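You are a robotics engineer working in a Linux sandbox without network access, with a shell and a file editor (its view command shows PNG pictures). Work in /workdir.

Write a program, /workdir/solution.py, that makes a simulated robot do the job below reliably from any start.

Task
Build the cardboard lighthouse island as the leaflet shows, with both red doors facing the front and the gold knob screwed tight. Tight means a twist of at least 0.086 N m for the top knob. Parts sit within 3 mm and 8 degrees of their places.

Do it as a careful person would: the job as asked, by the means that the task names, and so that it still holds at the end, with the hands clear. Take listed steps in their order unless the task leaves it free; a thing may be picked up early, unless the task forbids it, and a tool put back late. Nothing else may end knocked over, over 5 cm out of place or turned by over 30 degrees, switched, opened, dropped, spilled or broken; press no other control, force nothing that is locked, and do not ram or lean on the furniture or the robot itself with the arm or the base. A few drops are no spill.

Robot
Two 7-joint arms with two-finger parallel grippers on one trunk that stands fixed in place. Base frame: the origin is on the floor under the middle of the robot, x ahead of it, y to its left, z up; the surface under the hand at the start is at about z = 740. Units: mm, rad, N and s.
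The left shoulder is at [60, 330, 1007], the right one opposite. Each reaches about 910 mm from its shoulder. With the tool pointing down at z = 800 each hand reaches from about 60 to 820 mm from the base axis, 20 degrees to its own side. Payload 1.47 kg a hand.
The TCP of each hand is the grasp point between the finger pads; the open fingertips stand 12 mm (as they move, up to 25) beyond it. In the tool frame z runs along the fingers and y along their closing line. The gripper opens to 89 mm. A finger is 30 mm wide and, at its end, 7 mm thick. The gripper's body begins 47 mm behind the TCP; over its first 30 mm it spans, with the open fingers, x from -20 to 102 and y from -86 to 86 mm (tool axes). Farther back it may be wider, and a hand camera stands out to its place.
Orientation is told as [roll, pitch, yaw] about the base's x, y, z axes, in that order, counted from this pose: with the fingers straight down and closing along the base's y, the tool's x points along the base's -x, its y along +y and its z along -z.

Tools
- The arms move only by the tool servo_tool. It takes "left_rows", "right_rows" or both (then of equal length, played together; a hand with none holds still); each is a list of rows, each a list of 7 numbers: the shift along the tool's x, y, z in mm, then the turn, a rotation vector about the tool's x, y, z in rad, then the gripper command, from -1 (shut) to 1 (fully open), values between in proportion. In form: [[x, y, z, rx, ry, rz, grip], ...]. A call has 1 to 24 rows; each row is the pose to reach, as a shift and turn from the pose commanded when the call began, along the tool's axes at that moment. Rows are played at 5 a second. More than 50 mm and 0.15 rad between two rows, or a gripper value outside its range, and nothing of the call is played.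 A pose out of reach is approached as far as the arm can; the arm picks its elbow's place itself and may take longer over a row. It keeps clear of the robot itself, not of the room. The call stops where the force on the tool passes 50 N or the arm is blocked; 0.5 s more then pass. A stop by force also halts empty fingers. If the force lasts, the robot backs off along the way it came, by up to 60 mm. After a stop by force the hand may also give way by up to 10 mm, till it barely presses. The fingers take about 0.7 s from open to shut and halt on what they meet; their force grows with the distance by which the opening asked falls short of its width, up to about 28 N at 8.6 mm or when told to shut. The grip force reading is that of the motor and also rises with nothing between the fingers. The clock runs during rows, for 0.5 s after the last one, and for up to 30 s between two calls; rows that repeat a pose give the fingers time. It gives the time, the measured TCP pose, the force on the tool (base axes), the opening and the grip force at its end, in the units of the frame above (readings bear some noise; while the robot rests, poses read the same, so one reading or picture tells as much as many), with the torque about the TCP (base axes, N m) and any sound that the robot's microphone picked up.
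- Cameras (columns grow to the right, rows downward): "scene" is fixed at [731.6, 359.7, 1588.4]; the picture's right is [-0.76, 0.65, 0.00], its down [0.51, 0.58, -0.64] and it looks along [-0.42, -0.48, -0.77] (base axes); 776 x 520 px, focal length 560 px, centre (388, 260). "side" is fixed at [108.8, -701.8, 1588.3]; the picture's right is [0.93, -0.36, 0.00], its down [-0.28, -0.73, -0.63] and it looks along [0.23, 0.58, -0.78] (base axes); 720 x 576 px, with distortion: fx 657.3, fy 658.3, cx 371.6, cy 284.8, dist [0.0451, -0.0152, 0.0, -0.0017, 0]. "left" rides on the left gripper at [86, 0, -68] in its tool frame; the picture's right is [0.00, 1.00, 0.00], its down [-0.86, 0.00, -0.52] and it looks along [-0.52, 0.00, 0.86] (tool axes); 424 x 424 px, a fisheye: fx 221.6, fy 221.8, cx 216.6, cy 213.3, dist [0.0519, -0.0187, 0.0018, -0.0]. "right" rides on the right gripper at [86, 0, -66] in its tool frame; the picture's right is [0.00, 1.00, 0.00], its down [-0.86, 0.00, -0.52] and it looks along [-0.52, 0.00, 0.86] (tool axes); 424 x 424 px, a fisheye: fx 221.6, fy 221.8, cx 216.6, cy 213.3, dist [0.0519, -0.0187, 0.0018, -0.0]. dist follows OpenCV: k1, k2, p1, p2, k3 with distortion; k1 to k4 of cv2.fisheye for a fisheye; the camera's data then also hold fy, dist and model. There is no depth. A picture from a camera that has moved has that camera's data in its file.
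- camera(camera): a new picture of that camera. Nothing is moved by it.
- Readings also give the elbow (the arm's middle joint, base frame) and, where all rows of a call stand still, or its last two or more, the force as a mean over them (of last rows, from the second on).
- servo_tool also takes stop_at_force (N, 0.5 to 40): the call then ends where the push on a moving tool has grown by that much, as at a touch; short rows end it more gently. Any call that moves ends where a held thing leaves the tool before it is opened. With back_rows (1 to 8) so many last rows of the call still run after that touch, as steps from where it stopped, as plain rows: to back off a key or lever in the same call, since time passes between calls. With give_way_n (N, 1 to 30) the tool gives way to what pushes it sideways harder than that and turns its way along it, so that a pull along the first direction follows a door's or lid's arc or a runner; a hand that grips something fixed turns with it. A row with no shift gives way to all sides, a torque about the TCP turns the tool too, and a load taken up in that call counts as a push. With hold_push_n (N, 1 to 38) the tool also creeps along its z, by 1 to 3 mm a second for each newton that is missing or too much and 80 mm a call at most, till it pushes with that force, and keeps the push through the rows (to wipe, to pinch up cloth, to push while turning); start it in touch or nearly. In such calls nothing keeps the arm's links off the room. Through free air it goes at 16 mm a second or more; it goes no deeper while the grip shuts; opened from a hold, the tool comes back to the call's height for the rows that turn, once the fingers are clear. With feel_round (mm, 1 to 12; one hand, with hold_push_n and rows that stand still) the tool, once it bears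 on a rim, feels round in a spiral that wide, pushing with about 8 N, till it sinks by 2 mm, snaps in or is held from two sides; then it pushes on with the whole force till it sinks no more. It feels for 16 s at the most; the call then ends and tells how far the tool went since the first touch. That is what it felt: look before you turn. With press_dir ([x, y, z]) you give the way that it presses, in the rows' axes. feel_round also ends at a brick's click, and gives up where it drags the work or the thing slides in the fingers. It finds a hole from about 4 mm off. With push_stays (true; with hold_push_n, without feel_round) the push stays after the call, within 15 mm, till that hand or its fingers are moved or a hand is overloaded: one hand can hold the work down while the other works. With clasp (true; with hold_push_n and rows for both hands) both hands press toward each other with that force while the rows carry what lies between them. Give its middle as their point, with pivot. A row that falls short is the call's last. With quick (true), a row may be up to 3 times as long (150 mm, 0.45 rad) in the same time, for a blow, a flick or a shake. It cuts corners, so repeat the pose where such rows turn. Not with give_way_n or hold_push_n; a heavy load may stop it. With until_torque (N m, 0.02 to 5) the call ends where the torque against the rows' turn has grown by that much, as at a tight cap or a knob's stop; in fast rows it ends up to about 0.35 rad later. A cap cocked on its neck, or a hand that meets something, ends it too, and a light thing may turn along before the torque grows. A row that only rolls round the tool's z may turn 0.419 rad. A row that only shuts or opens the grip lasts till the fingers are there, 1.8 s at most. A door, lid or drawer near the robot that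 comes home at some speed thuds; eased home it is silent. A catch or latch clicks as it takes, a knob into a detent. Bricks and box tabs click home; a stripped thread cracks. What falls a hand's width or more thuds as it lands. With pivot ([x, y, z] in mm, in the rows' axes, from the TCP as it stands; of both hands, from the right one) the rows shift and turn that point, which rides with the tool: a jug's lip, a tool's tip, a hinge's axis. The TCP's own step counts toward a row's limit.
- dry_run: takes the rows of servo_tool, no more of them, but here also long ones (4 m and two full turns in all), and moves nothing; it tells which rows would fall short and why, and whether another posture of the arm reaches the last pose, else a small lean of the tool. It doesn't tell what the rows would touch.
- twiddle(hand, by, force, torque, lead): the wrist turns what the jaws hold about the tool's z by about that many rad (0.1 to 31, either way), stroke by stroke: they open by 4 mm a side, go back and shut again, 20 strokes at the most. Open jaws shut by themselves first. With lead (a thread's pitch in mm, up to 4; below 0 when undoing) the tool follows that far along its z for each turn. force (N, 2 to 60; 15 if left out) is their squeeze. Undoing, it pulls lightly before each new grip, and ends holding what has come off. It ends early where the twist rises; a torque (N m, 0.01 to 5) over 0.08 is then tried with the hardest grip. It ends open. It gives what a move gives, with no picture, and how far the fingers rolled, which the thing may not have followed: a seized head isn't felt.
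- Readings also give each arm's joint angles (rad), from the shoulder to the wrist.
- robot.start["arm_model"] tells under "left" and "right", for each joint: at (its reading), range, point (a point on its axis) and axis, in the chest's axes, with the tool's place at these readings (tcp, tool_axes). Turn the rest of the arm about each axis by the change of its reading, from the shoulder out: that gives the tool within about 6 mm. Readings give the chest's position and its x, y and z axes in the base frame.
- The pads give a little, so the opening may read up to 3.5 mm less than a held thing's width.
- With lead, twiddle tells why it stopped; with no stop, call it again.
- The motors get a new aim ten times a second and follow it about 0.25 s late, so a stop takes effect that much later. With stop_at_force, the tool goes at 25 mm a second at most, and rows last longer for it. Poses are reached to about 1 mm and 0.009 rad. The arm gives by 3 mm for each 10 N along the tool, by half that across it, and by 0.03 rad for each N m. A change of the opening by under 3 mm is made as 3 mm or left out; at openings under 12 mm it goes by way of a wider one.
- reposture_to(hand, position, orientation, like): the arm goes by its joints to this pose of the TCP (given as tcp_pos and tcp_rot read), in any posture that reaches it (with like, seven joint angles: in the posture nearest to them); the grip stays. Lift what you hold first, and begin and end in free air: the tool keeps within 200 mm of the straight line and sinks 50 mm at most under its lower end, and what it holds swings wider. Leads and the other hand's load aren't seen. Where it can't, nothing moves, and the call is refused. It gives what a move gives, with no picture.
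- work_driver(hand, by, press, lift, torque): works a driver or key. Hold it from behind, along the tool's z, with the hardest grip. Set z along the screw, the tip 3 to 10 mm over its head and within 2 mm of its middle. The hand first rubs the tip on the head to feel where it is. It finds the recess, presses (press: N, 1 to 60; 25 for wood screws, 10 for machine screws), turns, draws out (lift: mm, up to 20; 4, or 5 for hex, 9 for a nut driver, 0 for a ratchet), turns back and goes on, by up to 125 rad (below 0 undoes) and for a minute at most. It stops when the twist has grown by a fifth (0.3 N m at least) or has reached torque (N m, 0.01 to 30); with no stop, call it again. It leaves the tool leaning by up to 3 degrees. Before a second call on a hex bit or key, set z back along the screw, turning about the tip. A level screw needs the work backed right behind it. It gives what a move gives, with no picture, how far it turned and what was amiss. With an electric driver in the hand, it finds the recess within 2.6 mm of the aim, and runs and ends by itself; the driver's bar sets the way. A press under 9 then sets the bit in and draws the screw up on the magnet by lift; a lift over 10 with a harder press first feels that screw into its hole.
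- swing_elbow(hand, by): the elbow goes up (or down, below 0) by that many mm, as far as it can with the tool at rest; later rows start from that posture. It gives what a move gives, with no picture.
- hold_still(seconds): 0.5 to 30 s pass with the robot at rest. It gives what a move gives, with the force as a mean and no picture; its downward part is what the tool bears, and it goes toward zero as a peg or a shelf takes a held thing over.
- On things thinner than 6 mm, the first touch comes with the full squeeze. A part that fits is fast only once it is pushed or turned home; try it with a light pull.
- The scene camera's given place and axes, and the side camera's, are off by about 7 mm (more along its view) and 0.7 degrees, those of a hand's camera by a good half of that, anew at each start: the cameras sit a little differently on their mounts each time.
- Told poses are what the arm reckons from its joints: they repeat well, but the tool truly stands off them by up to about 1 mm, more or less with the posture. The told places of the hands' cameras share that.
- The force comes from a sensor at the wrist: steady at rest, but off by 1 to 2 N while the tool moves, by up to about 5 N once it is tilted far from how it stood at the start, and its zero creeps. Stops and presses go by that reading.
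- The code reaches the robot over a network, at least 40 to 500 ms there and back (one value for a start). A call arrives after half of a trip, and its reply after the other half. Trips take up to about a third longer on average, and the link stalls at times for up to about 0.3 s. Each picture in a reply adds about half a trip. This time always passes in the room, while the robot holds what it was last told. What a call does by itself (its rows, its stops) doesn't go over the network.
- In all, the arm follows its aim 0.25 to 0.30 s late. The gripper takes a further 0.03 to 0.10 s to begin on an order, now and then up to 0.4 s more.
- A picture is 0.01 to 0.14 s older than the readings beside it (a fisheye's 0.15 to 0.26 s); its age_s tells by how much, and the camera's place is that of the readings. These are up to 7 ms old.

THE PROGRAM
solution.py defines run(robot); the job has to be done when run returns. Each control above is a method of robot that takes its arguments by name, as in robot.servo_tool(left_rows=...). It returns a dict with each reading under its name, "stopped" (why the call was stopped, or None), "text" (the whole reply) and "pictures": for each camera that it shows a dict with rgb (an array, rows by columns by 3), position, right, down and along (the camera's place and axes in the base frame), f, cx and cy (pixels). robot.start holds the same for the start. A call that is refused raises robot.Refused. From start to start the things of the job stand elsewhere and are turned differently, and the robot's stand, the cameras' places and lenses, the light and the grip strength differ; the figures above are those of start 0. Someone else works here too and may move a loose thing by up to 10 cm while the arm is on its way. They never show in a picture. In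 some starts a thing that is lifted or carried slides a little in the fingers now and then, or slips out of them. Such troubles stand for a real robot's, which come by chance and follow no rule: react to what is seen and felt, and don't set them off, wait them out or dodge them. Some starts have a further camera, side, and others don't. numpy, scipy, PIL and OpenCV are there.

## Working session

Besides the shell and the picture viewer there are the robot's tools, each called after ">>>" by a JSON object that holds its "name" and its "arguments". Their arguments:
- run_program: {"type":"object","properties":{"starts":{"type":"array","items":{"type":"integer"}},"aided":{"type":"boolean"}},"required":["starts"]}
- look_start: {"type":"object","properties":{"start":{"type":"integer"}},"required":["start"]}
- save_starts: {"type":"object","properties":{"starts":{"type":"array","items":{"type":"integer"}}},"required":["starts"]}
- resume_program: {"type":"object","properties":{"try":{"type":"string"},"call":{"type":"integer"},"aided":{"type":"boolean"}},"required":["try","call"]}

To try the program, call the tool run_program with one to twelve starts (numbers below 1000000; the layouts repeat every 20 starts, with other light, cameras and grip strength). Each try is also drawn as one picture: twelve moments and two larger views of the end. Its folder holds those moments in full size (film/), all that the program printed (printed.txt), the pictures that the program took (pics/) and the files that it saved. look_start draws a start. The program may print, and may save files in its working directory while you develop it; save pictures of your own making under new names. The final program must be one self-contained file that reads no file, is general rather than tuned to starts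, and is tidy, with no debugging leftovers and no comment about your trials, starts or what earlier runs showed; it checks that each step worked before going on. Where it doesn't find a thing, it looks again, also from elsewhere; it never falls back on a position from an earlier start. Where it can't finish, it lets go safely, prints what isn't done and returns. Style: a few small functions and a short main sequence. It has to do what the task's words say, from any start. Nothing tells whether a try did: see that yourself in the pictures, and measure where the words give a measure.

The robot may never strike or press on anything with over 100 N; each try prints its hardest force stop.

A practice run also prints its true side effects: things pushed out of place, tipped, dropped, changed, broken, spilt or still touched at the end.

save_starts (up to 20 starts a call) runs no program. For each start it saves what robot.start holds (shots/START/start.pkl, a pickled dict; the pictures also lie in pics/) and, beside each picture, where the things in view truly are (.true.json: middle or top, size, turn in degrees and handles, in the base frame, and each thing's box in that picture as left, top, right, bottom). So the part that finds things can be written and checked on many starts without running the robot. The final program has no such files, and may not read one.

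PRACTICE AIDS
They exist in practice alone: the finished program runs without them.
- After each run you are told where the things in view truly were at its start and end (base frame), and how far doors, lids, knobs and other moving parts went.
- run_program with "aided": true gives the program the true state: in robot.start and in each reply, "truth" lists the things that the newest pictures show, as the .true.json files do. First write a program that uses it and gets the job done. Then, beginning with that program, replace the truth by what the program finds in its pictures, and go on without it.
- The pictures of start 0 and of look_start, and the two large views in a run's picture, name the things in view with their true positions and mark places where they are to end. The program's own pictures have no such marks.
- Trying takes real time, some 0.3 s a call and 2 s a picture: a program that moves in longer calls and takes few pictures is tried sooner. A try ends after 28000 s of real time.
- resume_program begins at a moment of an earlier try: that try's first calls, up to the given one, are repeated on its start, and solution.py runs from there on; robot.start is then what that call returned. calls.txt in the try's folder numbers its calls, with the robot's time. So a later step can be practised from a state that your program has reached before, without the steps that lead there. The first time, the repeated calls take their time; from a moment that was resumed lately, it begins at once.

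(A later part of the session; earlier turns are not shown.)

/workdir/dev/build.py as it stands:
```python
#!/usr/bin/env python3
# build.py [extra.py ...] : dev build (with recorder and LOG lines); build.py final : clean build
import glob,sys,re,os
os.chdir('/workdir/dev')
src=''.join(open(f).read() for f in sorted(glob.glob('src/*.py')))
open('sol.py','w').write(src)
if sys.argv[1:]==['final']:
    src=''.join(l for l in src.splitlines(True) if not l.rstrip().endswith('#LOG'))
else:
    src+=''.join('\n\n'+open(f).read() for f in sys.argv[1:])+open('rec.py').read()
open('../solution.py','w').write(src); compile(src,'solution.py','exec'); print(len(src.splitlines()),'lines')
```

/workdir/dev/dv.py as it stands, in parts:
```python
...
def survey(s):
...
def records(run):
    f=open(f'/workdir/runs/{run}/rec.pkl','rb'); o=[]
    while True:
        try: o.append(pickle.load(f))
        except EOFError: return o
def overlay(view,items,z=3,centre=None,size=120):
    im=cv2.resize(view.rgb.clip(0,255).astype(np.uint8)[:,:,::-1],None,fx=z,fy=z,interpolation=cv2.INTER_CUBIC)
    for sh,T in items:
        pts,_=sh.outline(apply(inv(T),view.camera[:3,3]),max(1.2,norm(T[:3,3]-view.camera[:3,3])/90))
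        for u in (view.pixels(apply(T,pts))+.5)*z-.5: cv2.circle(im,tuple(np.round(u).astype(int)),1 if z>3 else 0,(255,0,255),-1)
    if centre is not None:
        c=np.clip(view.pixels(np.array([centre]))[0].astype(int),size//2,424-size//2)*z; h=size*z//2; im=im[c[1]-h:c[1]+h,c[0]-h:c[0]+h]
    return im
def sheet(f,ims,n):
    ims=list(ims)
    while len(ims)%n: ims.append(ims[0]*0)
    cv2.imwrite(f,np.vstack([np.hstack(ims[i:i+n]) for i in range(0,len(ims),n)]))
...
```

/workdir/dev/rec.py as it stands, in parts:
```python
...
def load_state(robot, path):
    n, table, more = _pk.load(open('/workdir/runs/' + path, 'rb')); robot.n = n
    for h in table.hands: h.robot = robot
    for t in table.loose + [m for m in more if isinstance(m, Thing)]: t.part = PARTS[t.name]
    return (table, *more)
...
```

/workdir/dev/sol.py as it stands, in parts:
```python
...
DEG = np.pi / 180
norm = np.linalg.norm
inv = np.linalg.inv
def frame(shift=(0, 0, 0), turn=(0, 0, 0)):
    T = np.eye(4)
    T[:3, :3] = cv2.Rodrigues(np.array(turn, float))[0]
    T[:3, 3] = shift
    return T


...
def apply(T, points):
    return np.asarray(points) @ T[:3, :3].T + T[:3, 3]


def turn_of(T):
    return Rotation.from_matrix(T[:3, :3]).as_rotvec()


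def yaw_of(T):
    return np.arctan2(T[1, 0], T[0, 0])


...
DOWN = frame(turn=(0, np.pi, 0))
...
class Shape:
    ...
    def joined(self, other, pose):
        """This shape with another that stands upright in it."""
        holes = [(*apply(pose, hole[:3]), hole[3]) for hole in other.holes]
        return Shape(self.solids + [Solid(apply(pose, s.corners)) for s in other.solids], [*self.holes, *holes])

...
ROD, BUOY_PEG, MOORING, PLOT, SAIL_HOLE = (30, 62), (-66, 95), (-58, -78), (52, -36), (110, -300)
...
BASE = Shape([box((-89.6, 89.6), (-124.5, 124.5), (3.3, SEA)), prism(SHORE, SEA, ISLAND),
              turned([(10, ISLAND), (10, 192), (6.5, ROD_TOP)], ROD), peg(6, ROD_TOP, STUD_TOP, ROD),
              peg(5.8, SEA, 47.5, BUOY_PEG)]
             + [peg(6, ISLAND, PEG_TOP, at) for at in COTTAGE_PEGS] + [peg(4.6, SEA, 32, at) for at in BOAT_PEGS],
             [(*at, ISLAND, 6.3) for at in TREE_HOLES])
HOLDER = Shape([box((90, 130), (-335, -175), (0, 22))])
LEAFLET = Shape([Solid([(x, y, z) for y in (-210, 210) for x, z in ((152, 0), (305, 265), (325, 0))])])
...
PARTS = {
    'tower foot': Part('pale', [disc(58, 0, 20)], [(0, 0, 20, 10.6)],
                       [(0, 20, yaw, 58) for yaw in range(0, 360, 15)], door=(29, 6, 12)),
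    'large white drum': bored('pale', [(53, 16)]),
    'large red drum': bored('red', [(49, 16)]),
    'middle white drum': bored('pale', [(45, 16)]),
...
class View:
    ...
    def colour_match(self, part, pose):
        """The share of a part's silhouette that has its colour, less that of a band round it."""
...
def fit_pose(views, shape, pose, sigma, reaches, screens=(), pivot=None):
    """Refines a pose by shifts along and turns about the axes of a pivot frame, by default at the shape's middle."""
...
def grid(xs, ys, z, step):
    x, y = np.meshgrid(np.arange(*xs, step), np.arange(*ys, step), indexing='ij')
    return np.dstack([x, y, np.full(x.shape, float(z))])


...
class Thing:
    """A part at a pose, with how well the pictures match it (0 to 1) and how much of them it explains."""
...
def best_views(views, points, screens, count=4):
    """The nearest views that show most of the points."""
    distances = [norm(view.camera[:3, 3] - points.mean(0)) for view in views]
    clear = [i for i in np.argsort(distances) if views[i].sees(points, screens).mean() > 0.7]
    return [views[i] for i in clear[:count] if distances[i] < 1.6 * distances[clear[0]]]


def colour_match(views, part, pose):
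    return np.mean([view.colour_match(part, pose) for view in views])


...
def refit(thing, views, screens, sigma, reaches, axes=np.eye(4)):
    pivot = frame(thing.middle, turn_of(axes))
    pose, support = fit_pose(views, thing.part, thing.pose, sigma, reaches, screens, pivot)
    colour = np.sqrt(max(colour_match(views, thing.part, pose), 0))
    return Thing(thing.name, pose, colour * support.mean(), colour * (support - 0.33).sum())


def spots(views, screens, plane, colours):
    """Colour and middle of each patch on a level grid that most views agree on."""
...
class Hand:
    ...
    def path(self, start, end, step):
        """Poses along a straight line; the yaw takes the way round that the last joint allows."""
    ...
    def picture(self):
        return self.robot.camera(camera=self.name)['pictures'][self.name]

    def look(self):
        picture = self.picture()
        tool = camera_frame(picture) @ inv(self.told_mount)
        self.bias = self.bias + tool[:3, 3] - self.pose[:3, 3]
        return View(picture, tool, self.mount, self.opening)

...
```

View /workdir/v/k.png

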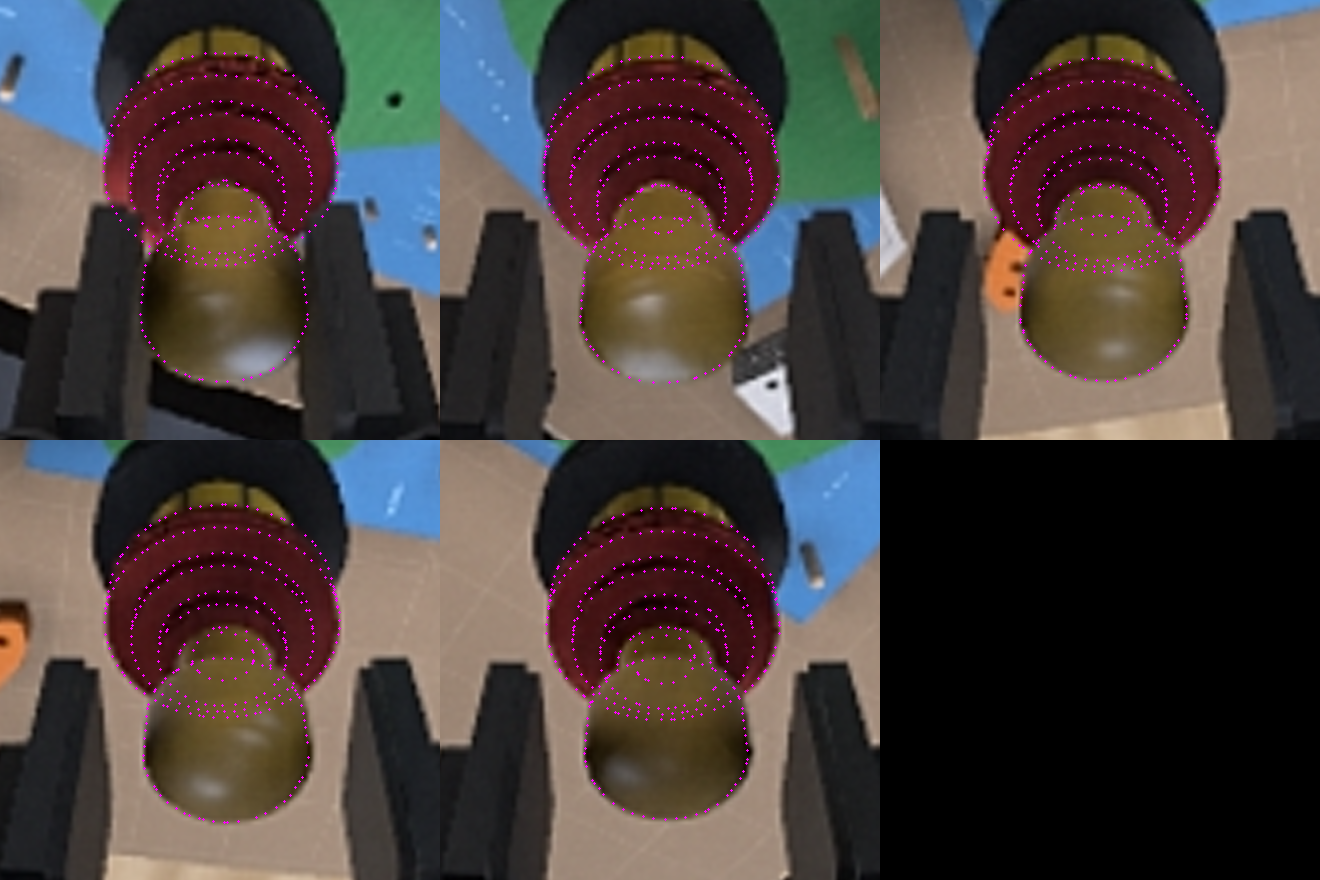

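```bash
cd /workdir/dev && tail -3 ../runs/016_start0/calls.txt; cat ../runs/016_start0/states.txt; cat > say.py <<'E'
def say(h, tag):
    r = h.reply; n = h.name
    print(tag, r['time_s'], r[n + '_tcp_pos'], r[n + '_tcp_rot'], 'F', r[n + '_ft_force'], 'T', r[n + '_torque'], 'w', h.opening, [l[:300] for l in r['text'].splitlines() if l.strip() and not l.startswith(('left_', 'right_', 'time_s', 'chest')) and 'joints allow' not in l])
E
cat > x.py <<'E'
def run(robot):
    table, plan, load, seated = load_state(robot, '016_start0/state_k.pkl'); h = plan.hand
    for i in range(4):
        h.reply = robot.twiddle(hand=h.name, by=6, torque=0.1, lead=1); say(h, 'tw')
        if i == 0: print([k for k in h.reply if not k.startswith(('left', 'right'))])
        h.picture()
E
python3 build.py say.py x.py
```

```text
211 488.5 s camera
212 524.5 s twiddle
213 524.6 s camera
k 205
1231 lines
```

>>> {"name": "resume_program", "arguments": {"try": "016_start0", "call": 213}}

```text
start 0: the program ran to its end; ended at 580 s after 8 calls; force stops 0; side effects: none; picture: runs/017_start0/film.png
truly, at the start (base frame, mm): tower foot middle [355.0, 90.0, 759.0], turned -20.0 degrees; large white drum middle [440.0, 185.0, 757.0], turned -90.0 degrees; large red drum middle [270.0, -295.0, 757.0], turned -90.0 degrees; middle white drum middle [419.0, -294.0, 757.0], turned 101.0 degrees; middle red drum middle [251.0, 89.0, 757.0], turned -180.0 degrees; small white drum middle [352.0, 223.0, 757.0], turned -13.0 degrees; small red drum middle [379.0, -376.0, 757.0], turned 125.0 degrees; gallery disc middle [270.0, 185.0, 755.0], turned -90.0 degrees; lantern drum middle [267.0, -434.0, 759.0], turned -111.0 degrees; tower roof middle [440.0, 85.0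, 757.0], turned -90.0 degrees; cottage middle [341.0, -289.0, 761.0], turned -92.0 degrees; cottage roof middle [443.0, -432.0, 757.0], turned -75.0 degrees; chimney pot middle [497.0, 188.0, 757.0], turned -171.0 degrees; chimney pot middle [237.0, -217.0, 757.0], turned -67.0 degrees; fir tree middle [525.0, -300.0, 783.0], turned -90.0 degrees; fir tree middle [609.0, -406.0, 777.0], turned 12.0 degrees
truly, at the end (base frame, mm): tower foot middle [449.0, -40.0, 791.0], turned -91.0 degrees; large white drum middle [449.0, -40.0, 809.0], turned -125.0 degrees; large red drum middle [449.0, -40.0, 825.0], turned -155.0 degrees; middle white drum middle [448.0, -40.0, 841.0], turned -151.0 degrees; middle red drum middle [448.0, -40.0, 857.0], turned 132.0 degrees; small white drum middle [449.0, -40.0, 873.0], turned -48.0 degrees; gallery disc middle [449.0, -40.0, 903.0], turned -106.0 degrees; lantern drum middle [449.0, -40.0, 919.0], turned -52.0 degrees; tower roof middle [449.0, -40.0, 937.0], turned -99.0 degrees; cottage middle [341.0, -289.0, 761.0], turned -92.0 degrees; cottage roof middle [443.0, -432.0, 757.0], turned -75.0 degrees; chimney pot middle [497.0, 188.0, 757.0], turned -171.0 degrees; chimney pot middle [237.0, -217.0, 757.0], turned -67.0 degrees; fir tree middle [525.0, -300.0, 783.0], turned -90.0 degrees; fir tree middle [609.0, -406.0, 777.0], turned 12.0 degrees; boat hull middle [520.0, 119.0, 757.0], turned -121.0 degrees
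tw 547.4 [447.1, -41.3, 986.5] [-0.007, -0.01, -2.224] F [-0.3, 0.6, 0.3] T [-0.11, -0.01, 0.0] w 35.1 ['fingers rolled: 1.955', 'strokes: 3', 'stopped: the twist at the wrist rose to the torque asked for']
['stopped', 'text', 'time_s', 'chest position', 'chest axes', 'fingers rolled', 'strokes', 'pictures']
tw 558.0 [447.3, -41.2, 987.0] [-0.007, -0.009, -2.215] F [-0.3, 0.7, 0.2] T [-0.11, -0.01, 0.0] w 35.1 ['fingers rolled: 0.0', 'strokes: 2', 'stopped: the twist at the wrist rose to the torque asked for']
tw 568.9 [447.6, -41.0, 987.9] [-0.009, -0.009, -2.215] F [-0.4, 0.7, 0.3] T [-0.12, -0.02, 0.0] w 34.8 ['fingers rolled: 0.0', 'strokes: 2', 'stopped: the twist at the wrist rose to the torque asked for']
tw 579.6 [447.7, -40.6, 988.5] [-0.009, -0.007, -2.227] F [-0.2, 0.6, 0.2] T [-0.12, 0.0, 0.01] w 34.3 ['fingers rolled: 0.017', 'strokes: 2', 'stopped: the twist at the wrist rose to the torque asked for']
```

```bash
cd /workdir/dev
cat > x.py <<'E'
def run(robot):
    table, plan, load, seated = load_state(robot, '016_start0/state_k.pkl'); h = plan.hand
    for tq in (0.1, 0.115, 0.13, 0.15, 0.18, 0.22, 0.3):
        h.reply = robot.twiddle(hand=h.name, by=3, torque=tq, lead=1); say(h, f'tw {tq}')
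        print(repr(h.reply['stopped']))
        v = h.look(); b, s = fit_pose([v], BASE, table.board, [5, 5, 1, 0.003, 0.003, 0.1], (14, 10, 6, 4, 3, 2, 1.5), [(table.model, table.board)][:0])
        print('   board', b[:3, 3], yaw_of(b) / DEG, s.mean())
E
python3 build.py say.py x.py
```

```text
1232 lines
```

>>> {"name": "resume_program", "arguments": {"try": "016_start0", "call": 213}}

```text
start 0: the program ran to its end; ended at 620 s after 14 calls; force stops 0; side effects: lighthouse knob is still touched; picture: runs/018_start0/film.png
truly, at the start (base frame, mm): tower foot middle [355.0, 90.0, 759.0], turned -20.0 degrees; large white drum middle [440.0, 185.0, 757.0], turned -90.0 degrees; large red drum middle [270.0, -295.0, 757.0], turned -90.0 degrees; middle white drum middle [419.0, -294.0, 757.0], turned 101.0 degrees; middle red drum middle [251.0, 89.0, 757.0], turned -180.0 degrees; small white drum middle [352.0, 223.0, 757.0], turned -13.0 degrees; small red drum middle [379.0, -376.0, 757.0], turned 125.0 degrees; gallery disc middle [270.0, 185.0, 755.0], turned -90.0 degrees; lantern drum middle [267.0, -434.0, 759.0], turned -111.0 degrees; tower roof middle [440.0, 85.0, 757.0], turned -90.0 degrees; cottage middle [341.0, -289.0, 761.0], turned -92.0 degrees; cottage roof middle [443.0, -432.0, 757.0], turned -75.0 degrees; chimney pot middle [497.0, 188.0, 757.0], turned -171.0 degrees; chimney pot middle [237.0, -217.0, 757.0], turned -67.0 degrees; fir tree middle [525.0, -300.0, 783.0], turned -90.0 degrees; fir tree middle [609.0, -406.0, 777.0], turned 12.0 degrees
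truly, at the end (base frame, mm): tower foot middle [448.0, -40.0, 791.0], turned -91.0 degrees; large white drum middle [448.0, -41.0, 809.0], turned -125.0 degrees; large red drum middle [448.0, -41.0, 825.0], turned -155.0 degrees; middle white drum middle [447.0, -40.0, 841.0], turned -151.0 degrees; middle red drum middle [447.0, -40.0, 857.0], turned 132.0 degrees; small white drum middle [448.0, -40.0, 873.0], turned -48.0 degrees; small red drum middle [448.0, -40.0, 889.0], turned -91.0 degrees; gallery disc middle [448.0, -41.0, 903.0], turned -106.0 degrees; lantern drum middle [448.0, -41.0, 919.0], turned -52.0 degrees; tower roof middle [448.0, -41.0, 937.0], turned -100.0 degrees; cottage middle [341.0, -289.0, 761.0], turned -92.0 degrees; cottage roof middle [443.0, -432.0, 757.0], turned -75.0 degrees; chimney pot middle [497.0, 188.0, 757.0], turned -171.0 degrees; chimney pot middle [237.0, -217.0, 757.0], turned -67.0 degrees; fir tree middle [525.0, -300.0, 783.0], turned -90.0 degrees; fir tree middle [609.0, -406.0, 777.0], turned 12.0 degrees
tw 0.1 546.6 [445.8, -40.5, 986.6] [0.005, -0.009, 3.061] F [-0.3, 0.6, 0.2] T [-0.09, -0.03, 0.0] w 35.1 ['fingers rolled: 2.234', 'strokes: 3', 'stopped: the twist at the wrist rose to the torque asked for']
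'the twist at the wrist rose to the torque asked for'
   board [ 416.34 -102.23  748.52] -0.6307039976272014 0.6574661087854585
tw 0.115 557.3 [445.9, -40.5, 987.0] [0.005, -0.008, 3.054] F [-0.4, 0.7, 0.3] T [-0.1, -0.01, -0.01] w 35.1 ['fingers rolled: 0.0', 'strokes: 2', 'stopped: the twist at the wrist rose to the torque asked for']
'the twist at the wrist rose to the torque asked for'
   board [ 416.26 -101.98  748.61] -0.6586470957410351 0.6616128723196087
tw 0.13 568.7 [446.0, -40.6, 987.6] [0.004, -0.01, 3.051] F [-0.5, 0.6, 0.6] T [-0.11, -0.03, 0.01] w 34.8 ['fingers rolled: 0.0', 'strokes: 2', 'stopped: the twist at the wrist rose to the torque asked for']
'the twist at the wrist rose to the torque asked for'
   board [ 416.27 -101.88  748.66] -0.5933044457495442 0.6591025539791846
tw 0.15 580.1 [446.6, -40.6, 988.7] [0.002, -0.012, 2.988] F [-0.2, 0.8, 0.2] T [-0.15, 0.0, 0.0] w 34.8 ['fingers rolled: 0.017', 'strokes: 2', 'stopped: the twist at the wrist rose to the torque asked for']
'the twist at the wrist rose to the torque asked for'
   board [ 416.27 -102.24  748.8 ] -0.6327544150227961 0.6637051407016653
tw 0.18 591.7 [446.8, -40.8, 990.2] [0.0, -0.012, 2.883] F [-0.3, 0.8, 0.1] T [-0.13, 0.0, 0.0] w 34.3 ['fingers rolled: 0.017', 'strokes: 2', 'stopped: the twist at the wrist rose to the torque asked for']
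'the twist at the wrist rose to the torque asked for'
   board [ 416.36 -102.13  748.74] -0.6082198106153258 0.6809034681604904
tw 0.22 604.5 [447.2, -40.6, 991.4] [-0.002, -0.015, 2.525] F [-0.5, 0.5, 0.0] T [-0.09, -0.02, 0.0] w 34.1 ['fingers rolled: 0.262', 'strokes: 2', 'stopped: the twist at the wrist rose to the torque asked for']
'the twist at the wrist rose to the torque asked for'
   board [ 415.98 -102.17  748.15] -0.5988064486993379 0.6637666772375747
tw 0.3 619.7 [446.9, -40.7, 996.7] [0.009, -0.014, 1.996] F [-0.5, 0.8, 0.8] T [-0.11, -0.04, 0.01] w 0.0 ['fingers rolled: 0.349', 'strokes: 1', 'stopped: the grip shut on nothing']
'the grip shut on nothing'
   board [ 416.08 -101.98  748.31] -0.8328468111870585 0.7634599760167041
```

```bash
cd /workdir/dev
cat > t_tr.py <<'E'
import sys; sys.path.insert(0,'/workdir/dev')
from dv import *
R=[r for r in records('014_start0') if not isinstance(r[2],str)]
def P(rep,h):
    T=frame(rep[h+'_tcp_pos']); T[:3,:3]=Rotation.from_euler('xyz',rep[h+'_tcp_rot']).as_matrix(); return T@DOWN
last=R[0][2]; rows=[]
for i,(k,kw,rep) in enumerate(R[1:],1):
    if k=='camera': continue
    if k=='servo_tool' and not rep['stopped'] and 'hold_push_n' not in kw:
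        h='left' if 'left_rows' in kw else 'right'; r=kw[h+'_rows'][-1]
        want=P(last,h)@frame(r[:3],r[3:6]); d=want[:3,3]-P(last,h)[:3,3]
        rows.append((i,h,len(kw[h+'_rows']),d,P(rep,h)[:3,3]-want[:3,3]))
    last=rep
for lo,hi in ((0,.05),(.05,4),(4,25),(25,80),(80,2000)):
    e=np.array([r[4] for r in rows if lo<=norm(r[3])<hi]); print(lo,hi,len(e),np.sqrt((e**2).mean(0)))
for a,b,c in zip(rows,rows[1:],rows[2:]):
    if .05<norm(b[3])<4: print(b[0],b[1],'prev err',a[4],'ask',b[3],'err',b[4],'next',c[3].round(),c[4])
E
python3 t_tr.py; grep -n "sail" ../runs/014_start0/printed.txt
```

```text
0 0.05 35 [0.21 0.21 0.35]
0.05 4 27 [0.38 0.46 0.5 ]
4 25 60 [0.4  0.39 0.44]
25 80 36 [0.68 0.41 0.64]
80 2000 60 [0.79 0.52 0.75]
5 left prev err [ 0. -0.  0.] ask [ 0.2 -0.2 -0.1] err [-0.2  0.2  0. ] next [ 17. 267. -54.] [-0.89  0.1  -0.25]
43 left prev err [-0.21 -0.3  -0.57] ask [0.46 0.52 0.38] err [0.84 0.68 0.02] next [ -0.  -0. -17.] [-0.37 -0.82  0.3 ]
52 left prev err [-0.03  0.86  0.38] ask [ 0.03 -0.86 -1.38] err [-0.03 -0.74  0.18] next [  0.   0. -72.] [-0.1   0.4  -0.63]
66 left prev err [ 0.01  0.51 -0.12] ask [-0.01 -0.51 -0.88] err [-0.69 -0.49  0.08] next [ -0.   0. -68.] [ 0.4  -0.   -0.47]
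81 right prev err [-0.03 -0.08 -0.44] ask [ 0.03  0.08 -0.56] err [-0.03  0.02  0.56] next [  0.  -0. -70.] [-0.1   0.3  -0.28]
95 right prev err [-0.56 -0.16  0.64] ask [ 0.56  0.16 -1.64] err [ 0.14  0.74 -0.16] next [ -0.   0. -70.] [-0.3  -0.1   0.07]
110 left prev err [-0.24  0.13  0.14] ask [ 0.24 -0.13 -1.14] err [-0.24  0.23  0.14] next [  0.   0. -70.] [ 0.4  -0.1  -0.55]
124 left prev err [-0.17 -0.34 -0.69] ask [ 0.17  0.34 -0.31] err [0.53 0.66 0.51] next [  0.   0. -71.] [-0.3  -0.3  -0.55]
139 right prev err [-0.35  0.07 -0.72] ask [ 0.35 -0.07 -0.28] err [-0.35  0.07  0.38] next [  0.  -0. -71.] [-0.1  -0.1   0.38]
155 left prev err [0.67 0.57 0.89] ask [-0.67 -0.57 -1.89] err [-0.13 -0.03  0.09] next [  0.  -0. -63.] [-0.1  -0.4   1.19]
170 right prev err [ 0.3  -0.15  0.3 ] ask [-0.3   0.15 -1.3 ] err [ 0.    0.15 -0.4 ] next [  0.   0. -51.] [-0.6 -0.5  0.7]
185 left prev err [ 0.05 -0.43 -0.11] ask [-0.05  0.43 -0.89] err [ 0.25 -0.33  0.19] next [ 0. -0.  0.] [ 0.1   0.   -0.31]
188 left prev err [ 0.25 -0.33  0.19] ask [ 0.   -0.    0.31] err [ 0.1   0.   -0.31] next [ 0. -0.  0.] [-0.  0.  0.]
202 right prev err [ 0.03 -0.61 -0.38] ask [-0.03  0.61 -0.62] err [-0.67  0.29  0.92] next [ 0. -0.  0.] [ 0.5   0.   -0.48]
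205 right prev err [-0.67  0.29  0.92] ask [ 0.   -0.    0.48] err [ 0.5   0.   -0.48] next [ 0. -0.  0.] [0. 0. 0.]
220 left prev err [ 0.06 -0.43 -0.64] ask [-0.06  0.43 -0.36] err [-0.04 -0.23  0.16] next [  0.   0. -16.] [0.1  0.5  0.86]
229 right prev err [0.19 0.15 1.03] ask [-0.68  0.19 -0.13] err [-0.22 -0.49 -0.27] next [-0.  0. -0.] [ 0.36 -0.1  -0.12]
230 right prev err [-0.22 -0.49 -0.27] ask [-0.36  0.1  -0.08] err [ 0.36 -0.1  -0.12] next [ -0.  -1. -14.] [-0.32 -0.45 -0.11]
239 right prev err [-0.33 -0.09  0.55] ask [ 0.33  0.09 -1.55] err [ 0.57 -0.99  0.25] next [  0.   0. -56.] [-0.4   1.3   0.75]
246 right prev err [-1.03 -0.19  0.45] ask [ 0.73  0.23 -0.35] err [ 0.27  0.87 -0.05] next [ 0.  0. -0.] [ 0.21 -0.82 -0.29]
247 right prev err [ 0.27  0.87 -0.05] ask [ 0.39  0.12 -0.21] err [ 0.21 -0.82 -0.29] next [-0. 17. -9.] [-0.96  0.37  0.15]
256 right prev err [0.22 0.1  0.86] ask [-0.22 -0.1  -1.86] err [ 0.62  0.2  -0.44] next [0. 0. 1.] [-0.1   0.2  -1.34]
259 right prev err [ 0.62  0.2  -0.44] ask [0.   0.   1.44] err [-0.1   0.2  -1.34] next [ 0. -0.  0.] [-0.4  0.2 -0.1]
264 right prev err [-1.27 -0.98 -0.1 ] ask [-0.01  0.01 -3.72] err [ 0.01 -0.21  0.22] next [  2.   1. -17.] [-0.14  0.16 -0.37]
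273 right prev err [-0.22  0.19 -0.76] ask [ 0.22 -0.19 -0.24] err [-0.12  0.09  0.44] next [  0.   0. -32.] [-0.2   0.6   0.44]
290 right prev err [ 0.41 -0.27  0.28] ask [-0.41  0.27 -1.28] err [-0.29  0.43 -0.72] next [0. 0. 1.] [-0.5  -0.3  -1.22]
293 right prev err [-0.29  0.43 -0.72] ask [0.   0.   1.22] err [-0.5  -0.3  -1.22] next [ 0. -0.  0.] [0. 0. 0.]
158:== sail 243 453
```

```bash
cd /workdir/dev && cat > t_sail.py <<'E'
import sys; sys.path.insert(0,'/workdir/dev')
from dv import *
ims=[]; S=PARTS['sail']
for s in map(int,sys.argv[1:]):
    board,views=survey(s); board=frame(board[:3,3]); screens=[(BASE.joined(HOLDER,frame()),board),(LEAFLET,board)]
    th=Thing('sail',board@frame((*SAIL_HOLE,6))); vs=best_views(views,apply(th.pose,S.coloured[0].corners),screens,6)
    sig=np.array([3,3,2,.03,.03,.2]); r=refit(th,vs,screens,sig,(4,3,2,1.5))
    print(s,len(vs),round(r.match,2),(inv(board)@r.pose)[:3,3],turn_of(r.pose)/DEG,np.array([v.colour_match(S,r.pose) for v in vs]))
    for h in (36,45):
        print('   ',h,[apply(inv(board),p)[:2].round() for c,p in spots(views,screens,apply(board,grid((30,200),(-400,-200),h,3)),['pale'])])
    for v in (vs*6)[:6]: ims.append(overlay(v,[(S,r.pose)],3,r.middle,80))
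sheet('/workdir/v/k.png',ims[:30],6)
E
python3 t_sail.py 0 1 3 4 10 11 12 14 19
```

```text
0 3 0.53 [ 110.77 -300.25    6.61] [ 1.86 -0.99 -3.65] [0.52 0.52 0.68]
    36 [array([ 111., -318.]), array([ 157., -203.]), array([ 196., -214.])]
    45 [array([ 161., -203.]), array([ 188., -212.])]
1 5 0.35 [ 111.11 -300.64    6.44] [ 1.82 -0.61 -1.52] [0.01 0.53 0.62 0.55 0.  ]
    36 [array([  42., -207.]), array([ 162., -204.])]
    45 [array([  45., -209.]), array([ 166., -204.])]
3 4 0.33 [ 108.34 -300.53    7.18] [ 1.19  0.45 -1.41] [0.69 0.11 0.48 0.13]
    36 [array([ 111., -315.]), array([ 162., -204.])]
    45 [array([ 108., -315.]), array([ 166., -203.])]
4 3 0.46 [ 109.31 -300.75    4.78] [ 1.72  0.79 -0.64] [0.73 0.1  0.62]
    36 [array([ 111., -316.]), array([ 162., -203.])]
    45 [array([ 111., -314.]), array([ 165., -204.])]
10 5 0.32 [ 112.13 -301.19    5.1 ] [ 1.37 -1.08 -4.55] [0.25 0.35 0.   0.48 0.  ]
    36 [array([  31., -203.]), array([ 163., -203.])]
    45 [array([ 165., -204.])]
11 3 0.31 [ 110.29 -300.88    6.03] [ 1.78  0.75 -2.03] [0.47 0.13 0.61]
    36 [array([  31., -203.]), array([ 162., -204.])]
    45 [array([  31., -203.]), array([ 163., -203.])]
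12 4 0.51 [ 109.79 -299.87    7.22] [ 1.87 -0.44 -2.84] [0.45 0.42 0.66 0.58]
    36 [array([ 111., -322.]), array([ 162., -204.])]
    45 [array([ 165., -204.])]
14 3 0.48 [ 109.33 -301.09    6.39] [ 1.28  0.69 -2.53] [0.01 0.75 0.6 ]
    36 [array([ 111., -316.]), array([ 162., -204.])]
    45 [array([ 110., -315.]), array([ 165., -204.])]
19 4 0.41 [ 109.2  -300.73    5.79] [ 1.66  0.56 -1.98] [0.19 0.72 0.54 0.09]
    36 [array([  31., -203.]), array([ 111., -315.]), array([ 162., -204.])]
    45 [array([  30., -205.]), array([ 110., -316.]), array([ 165., -203.])]
```

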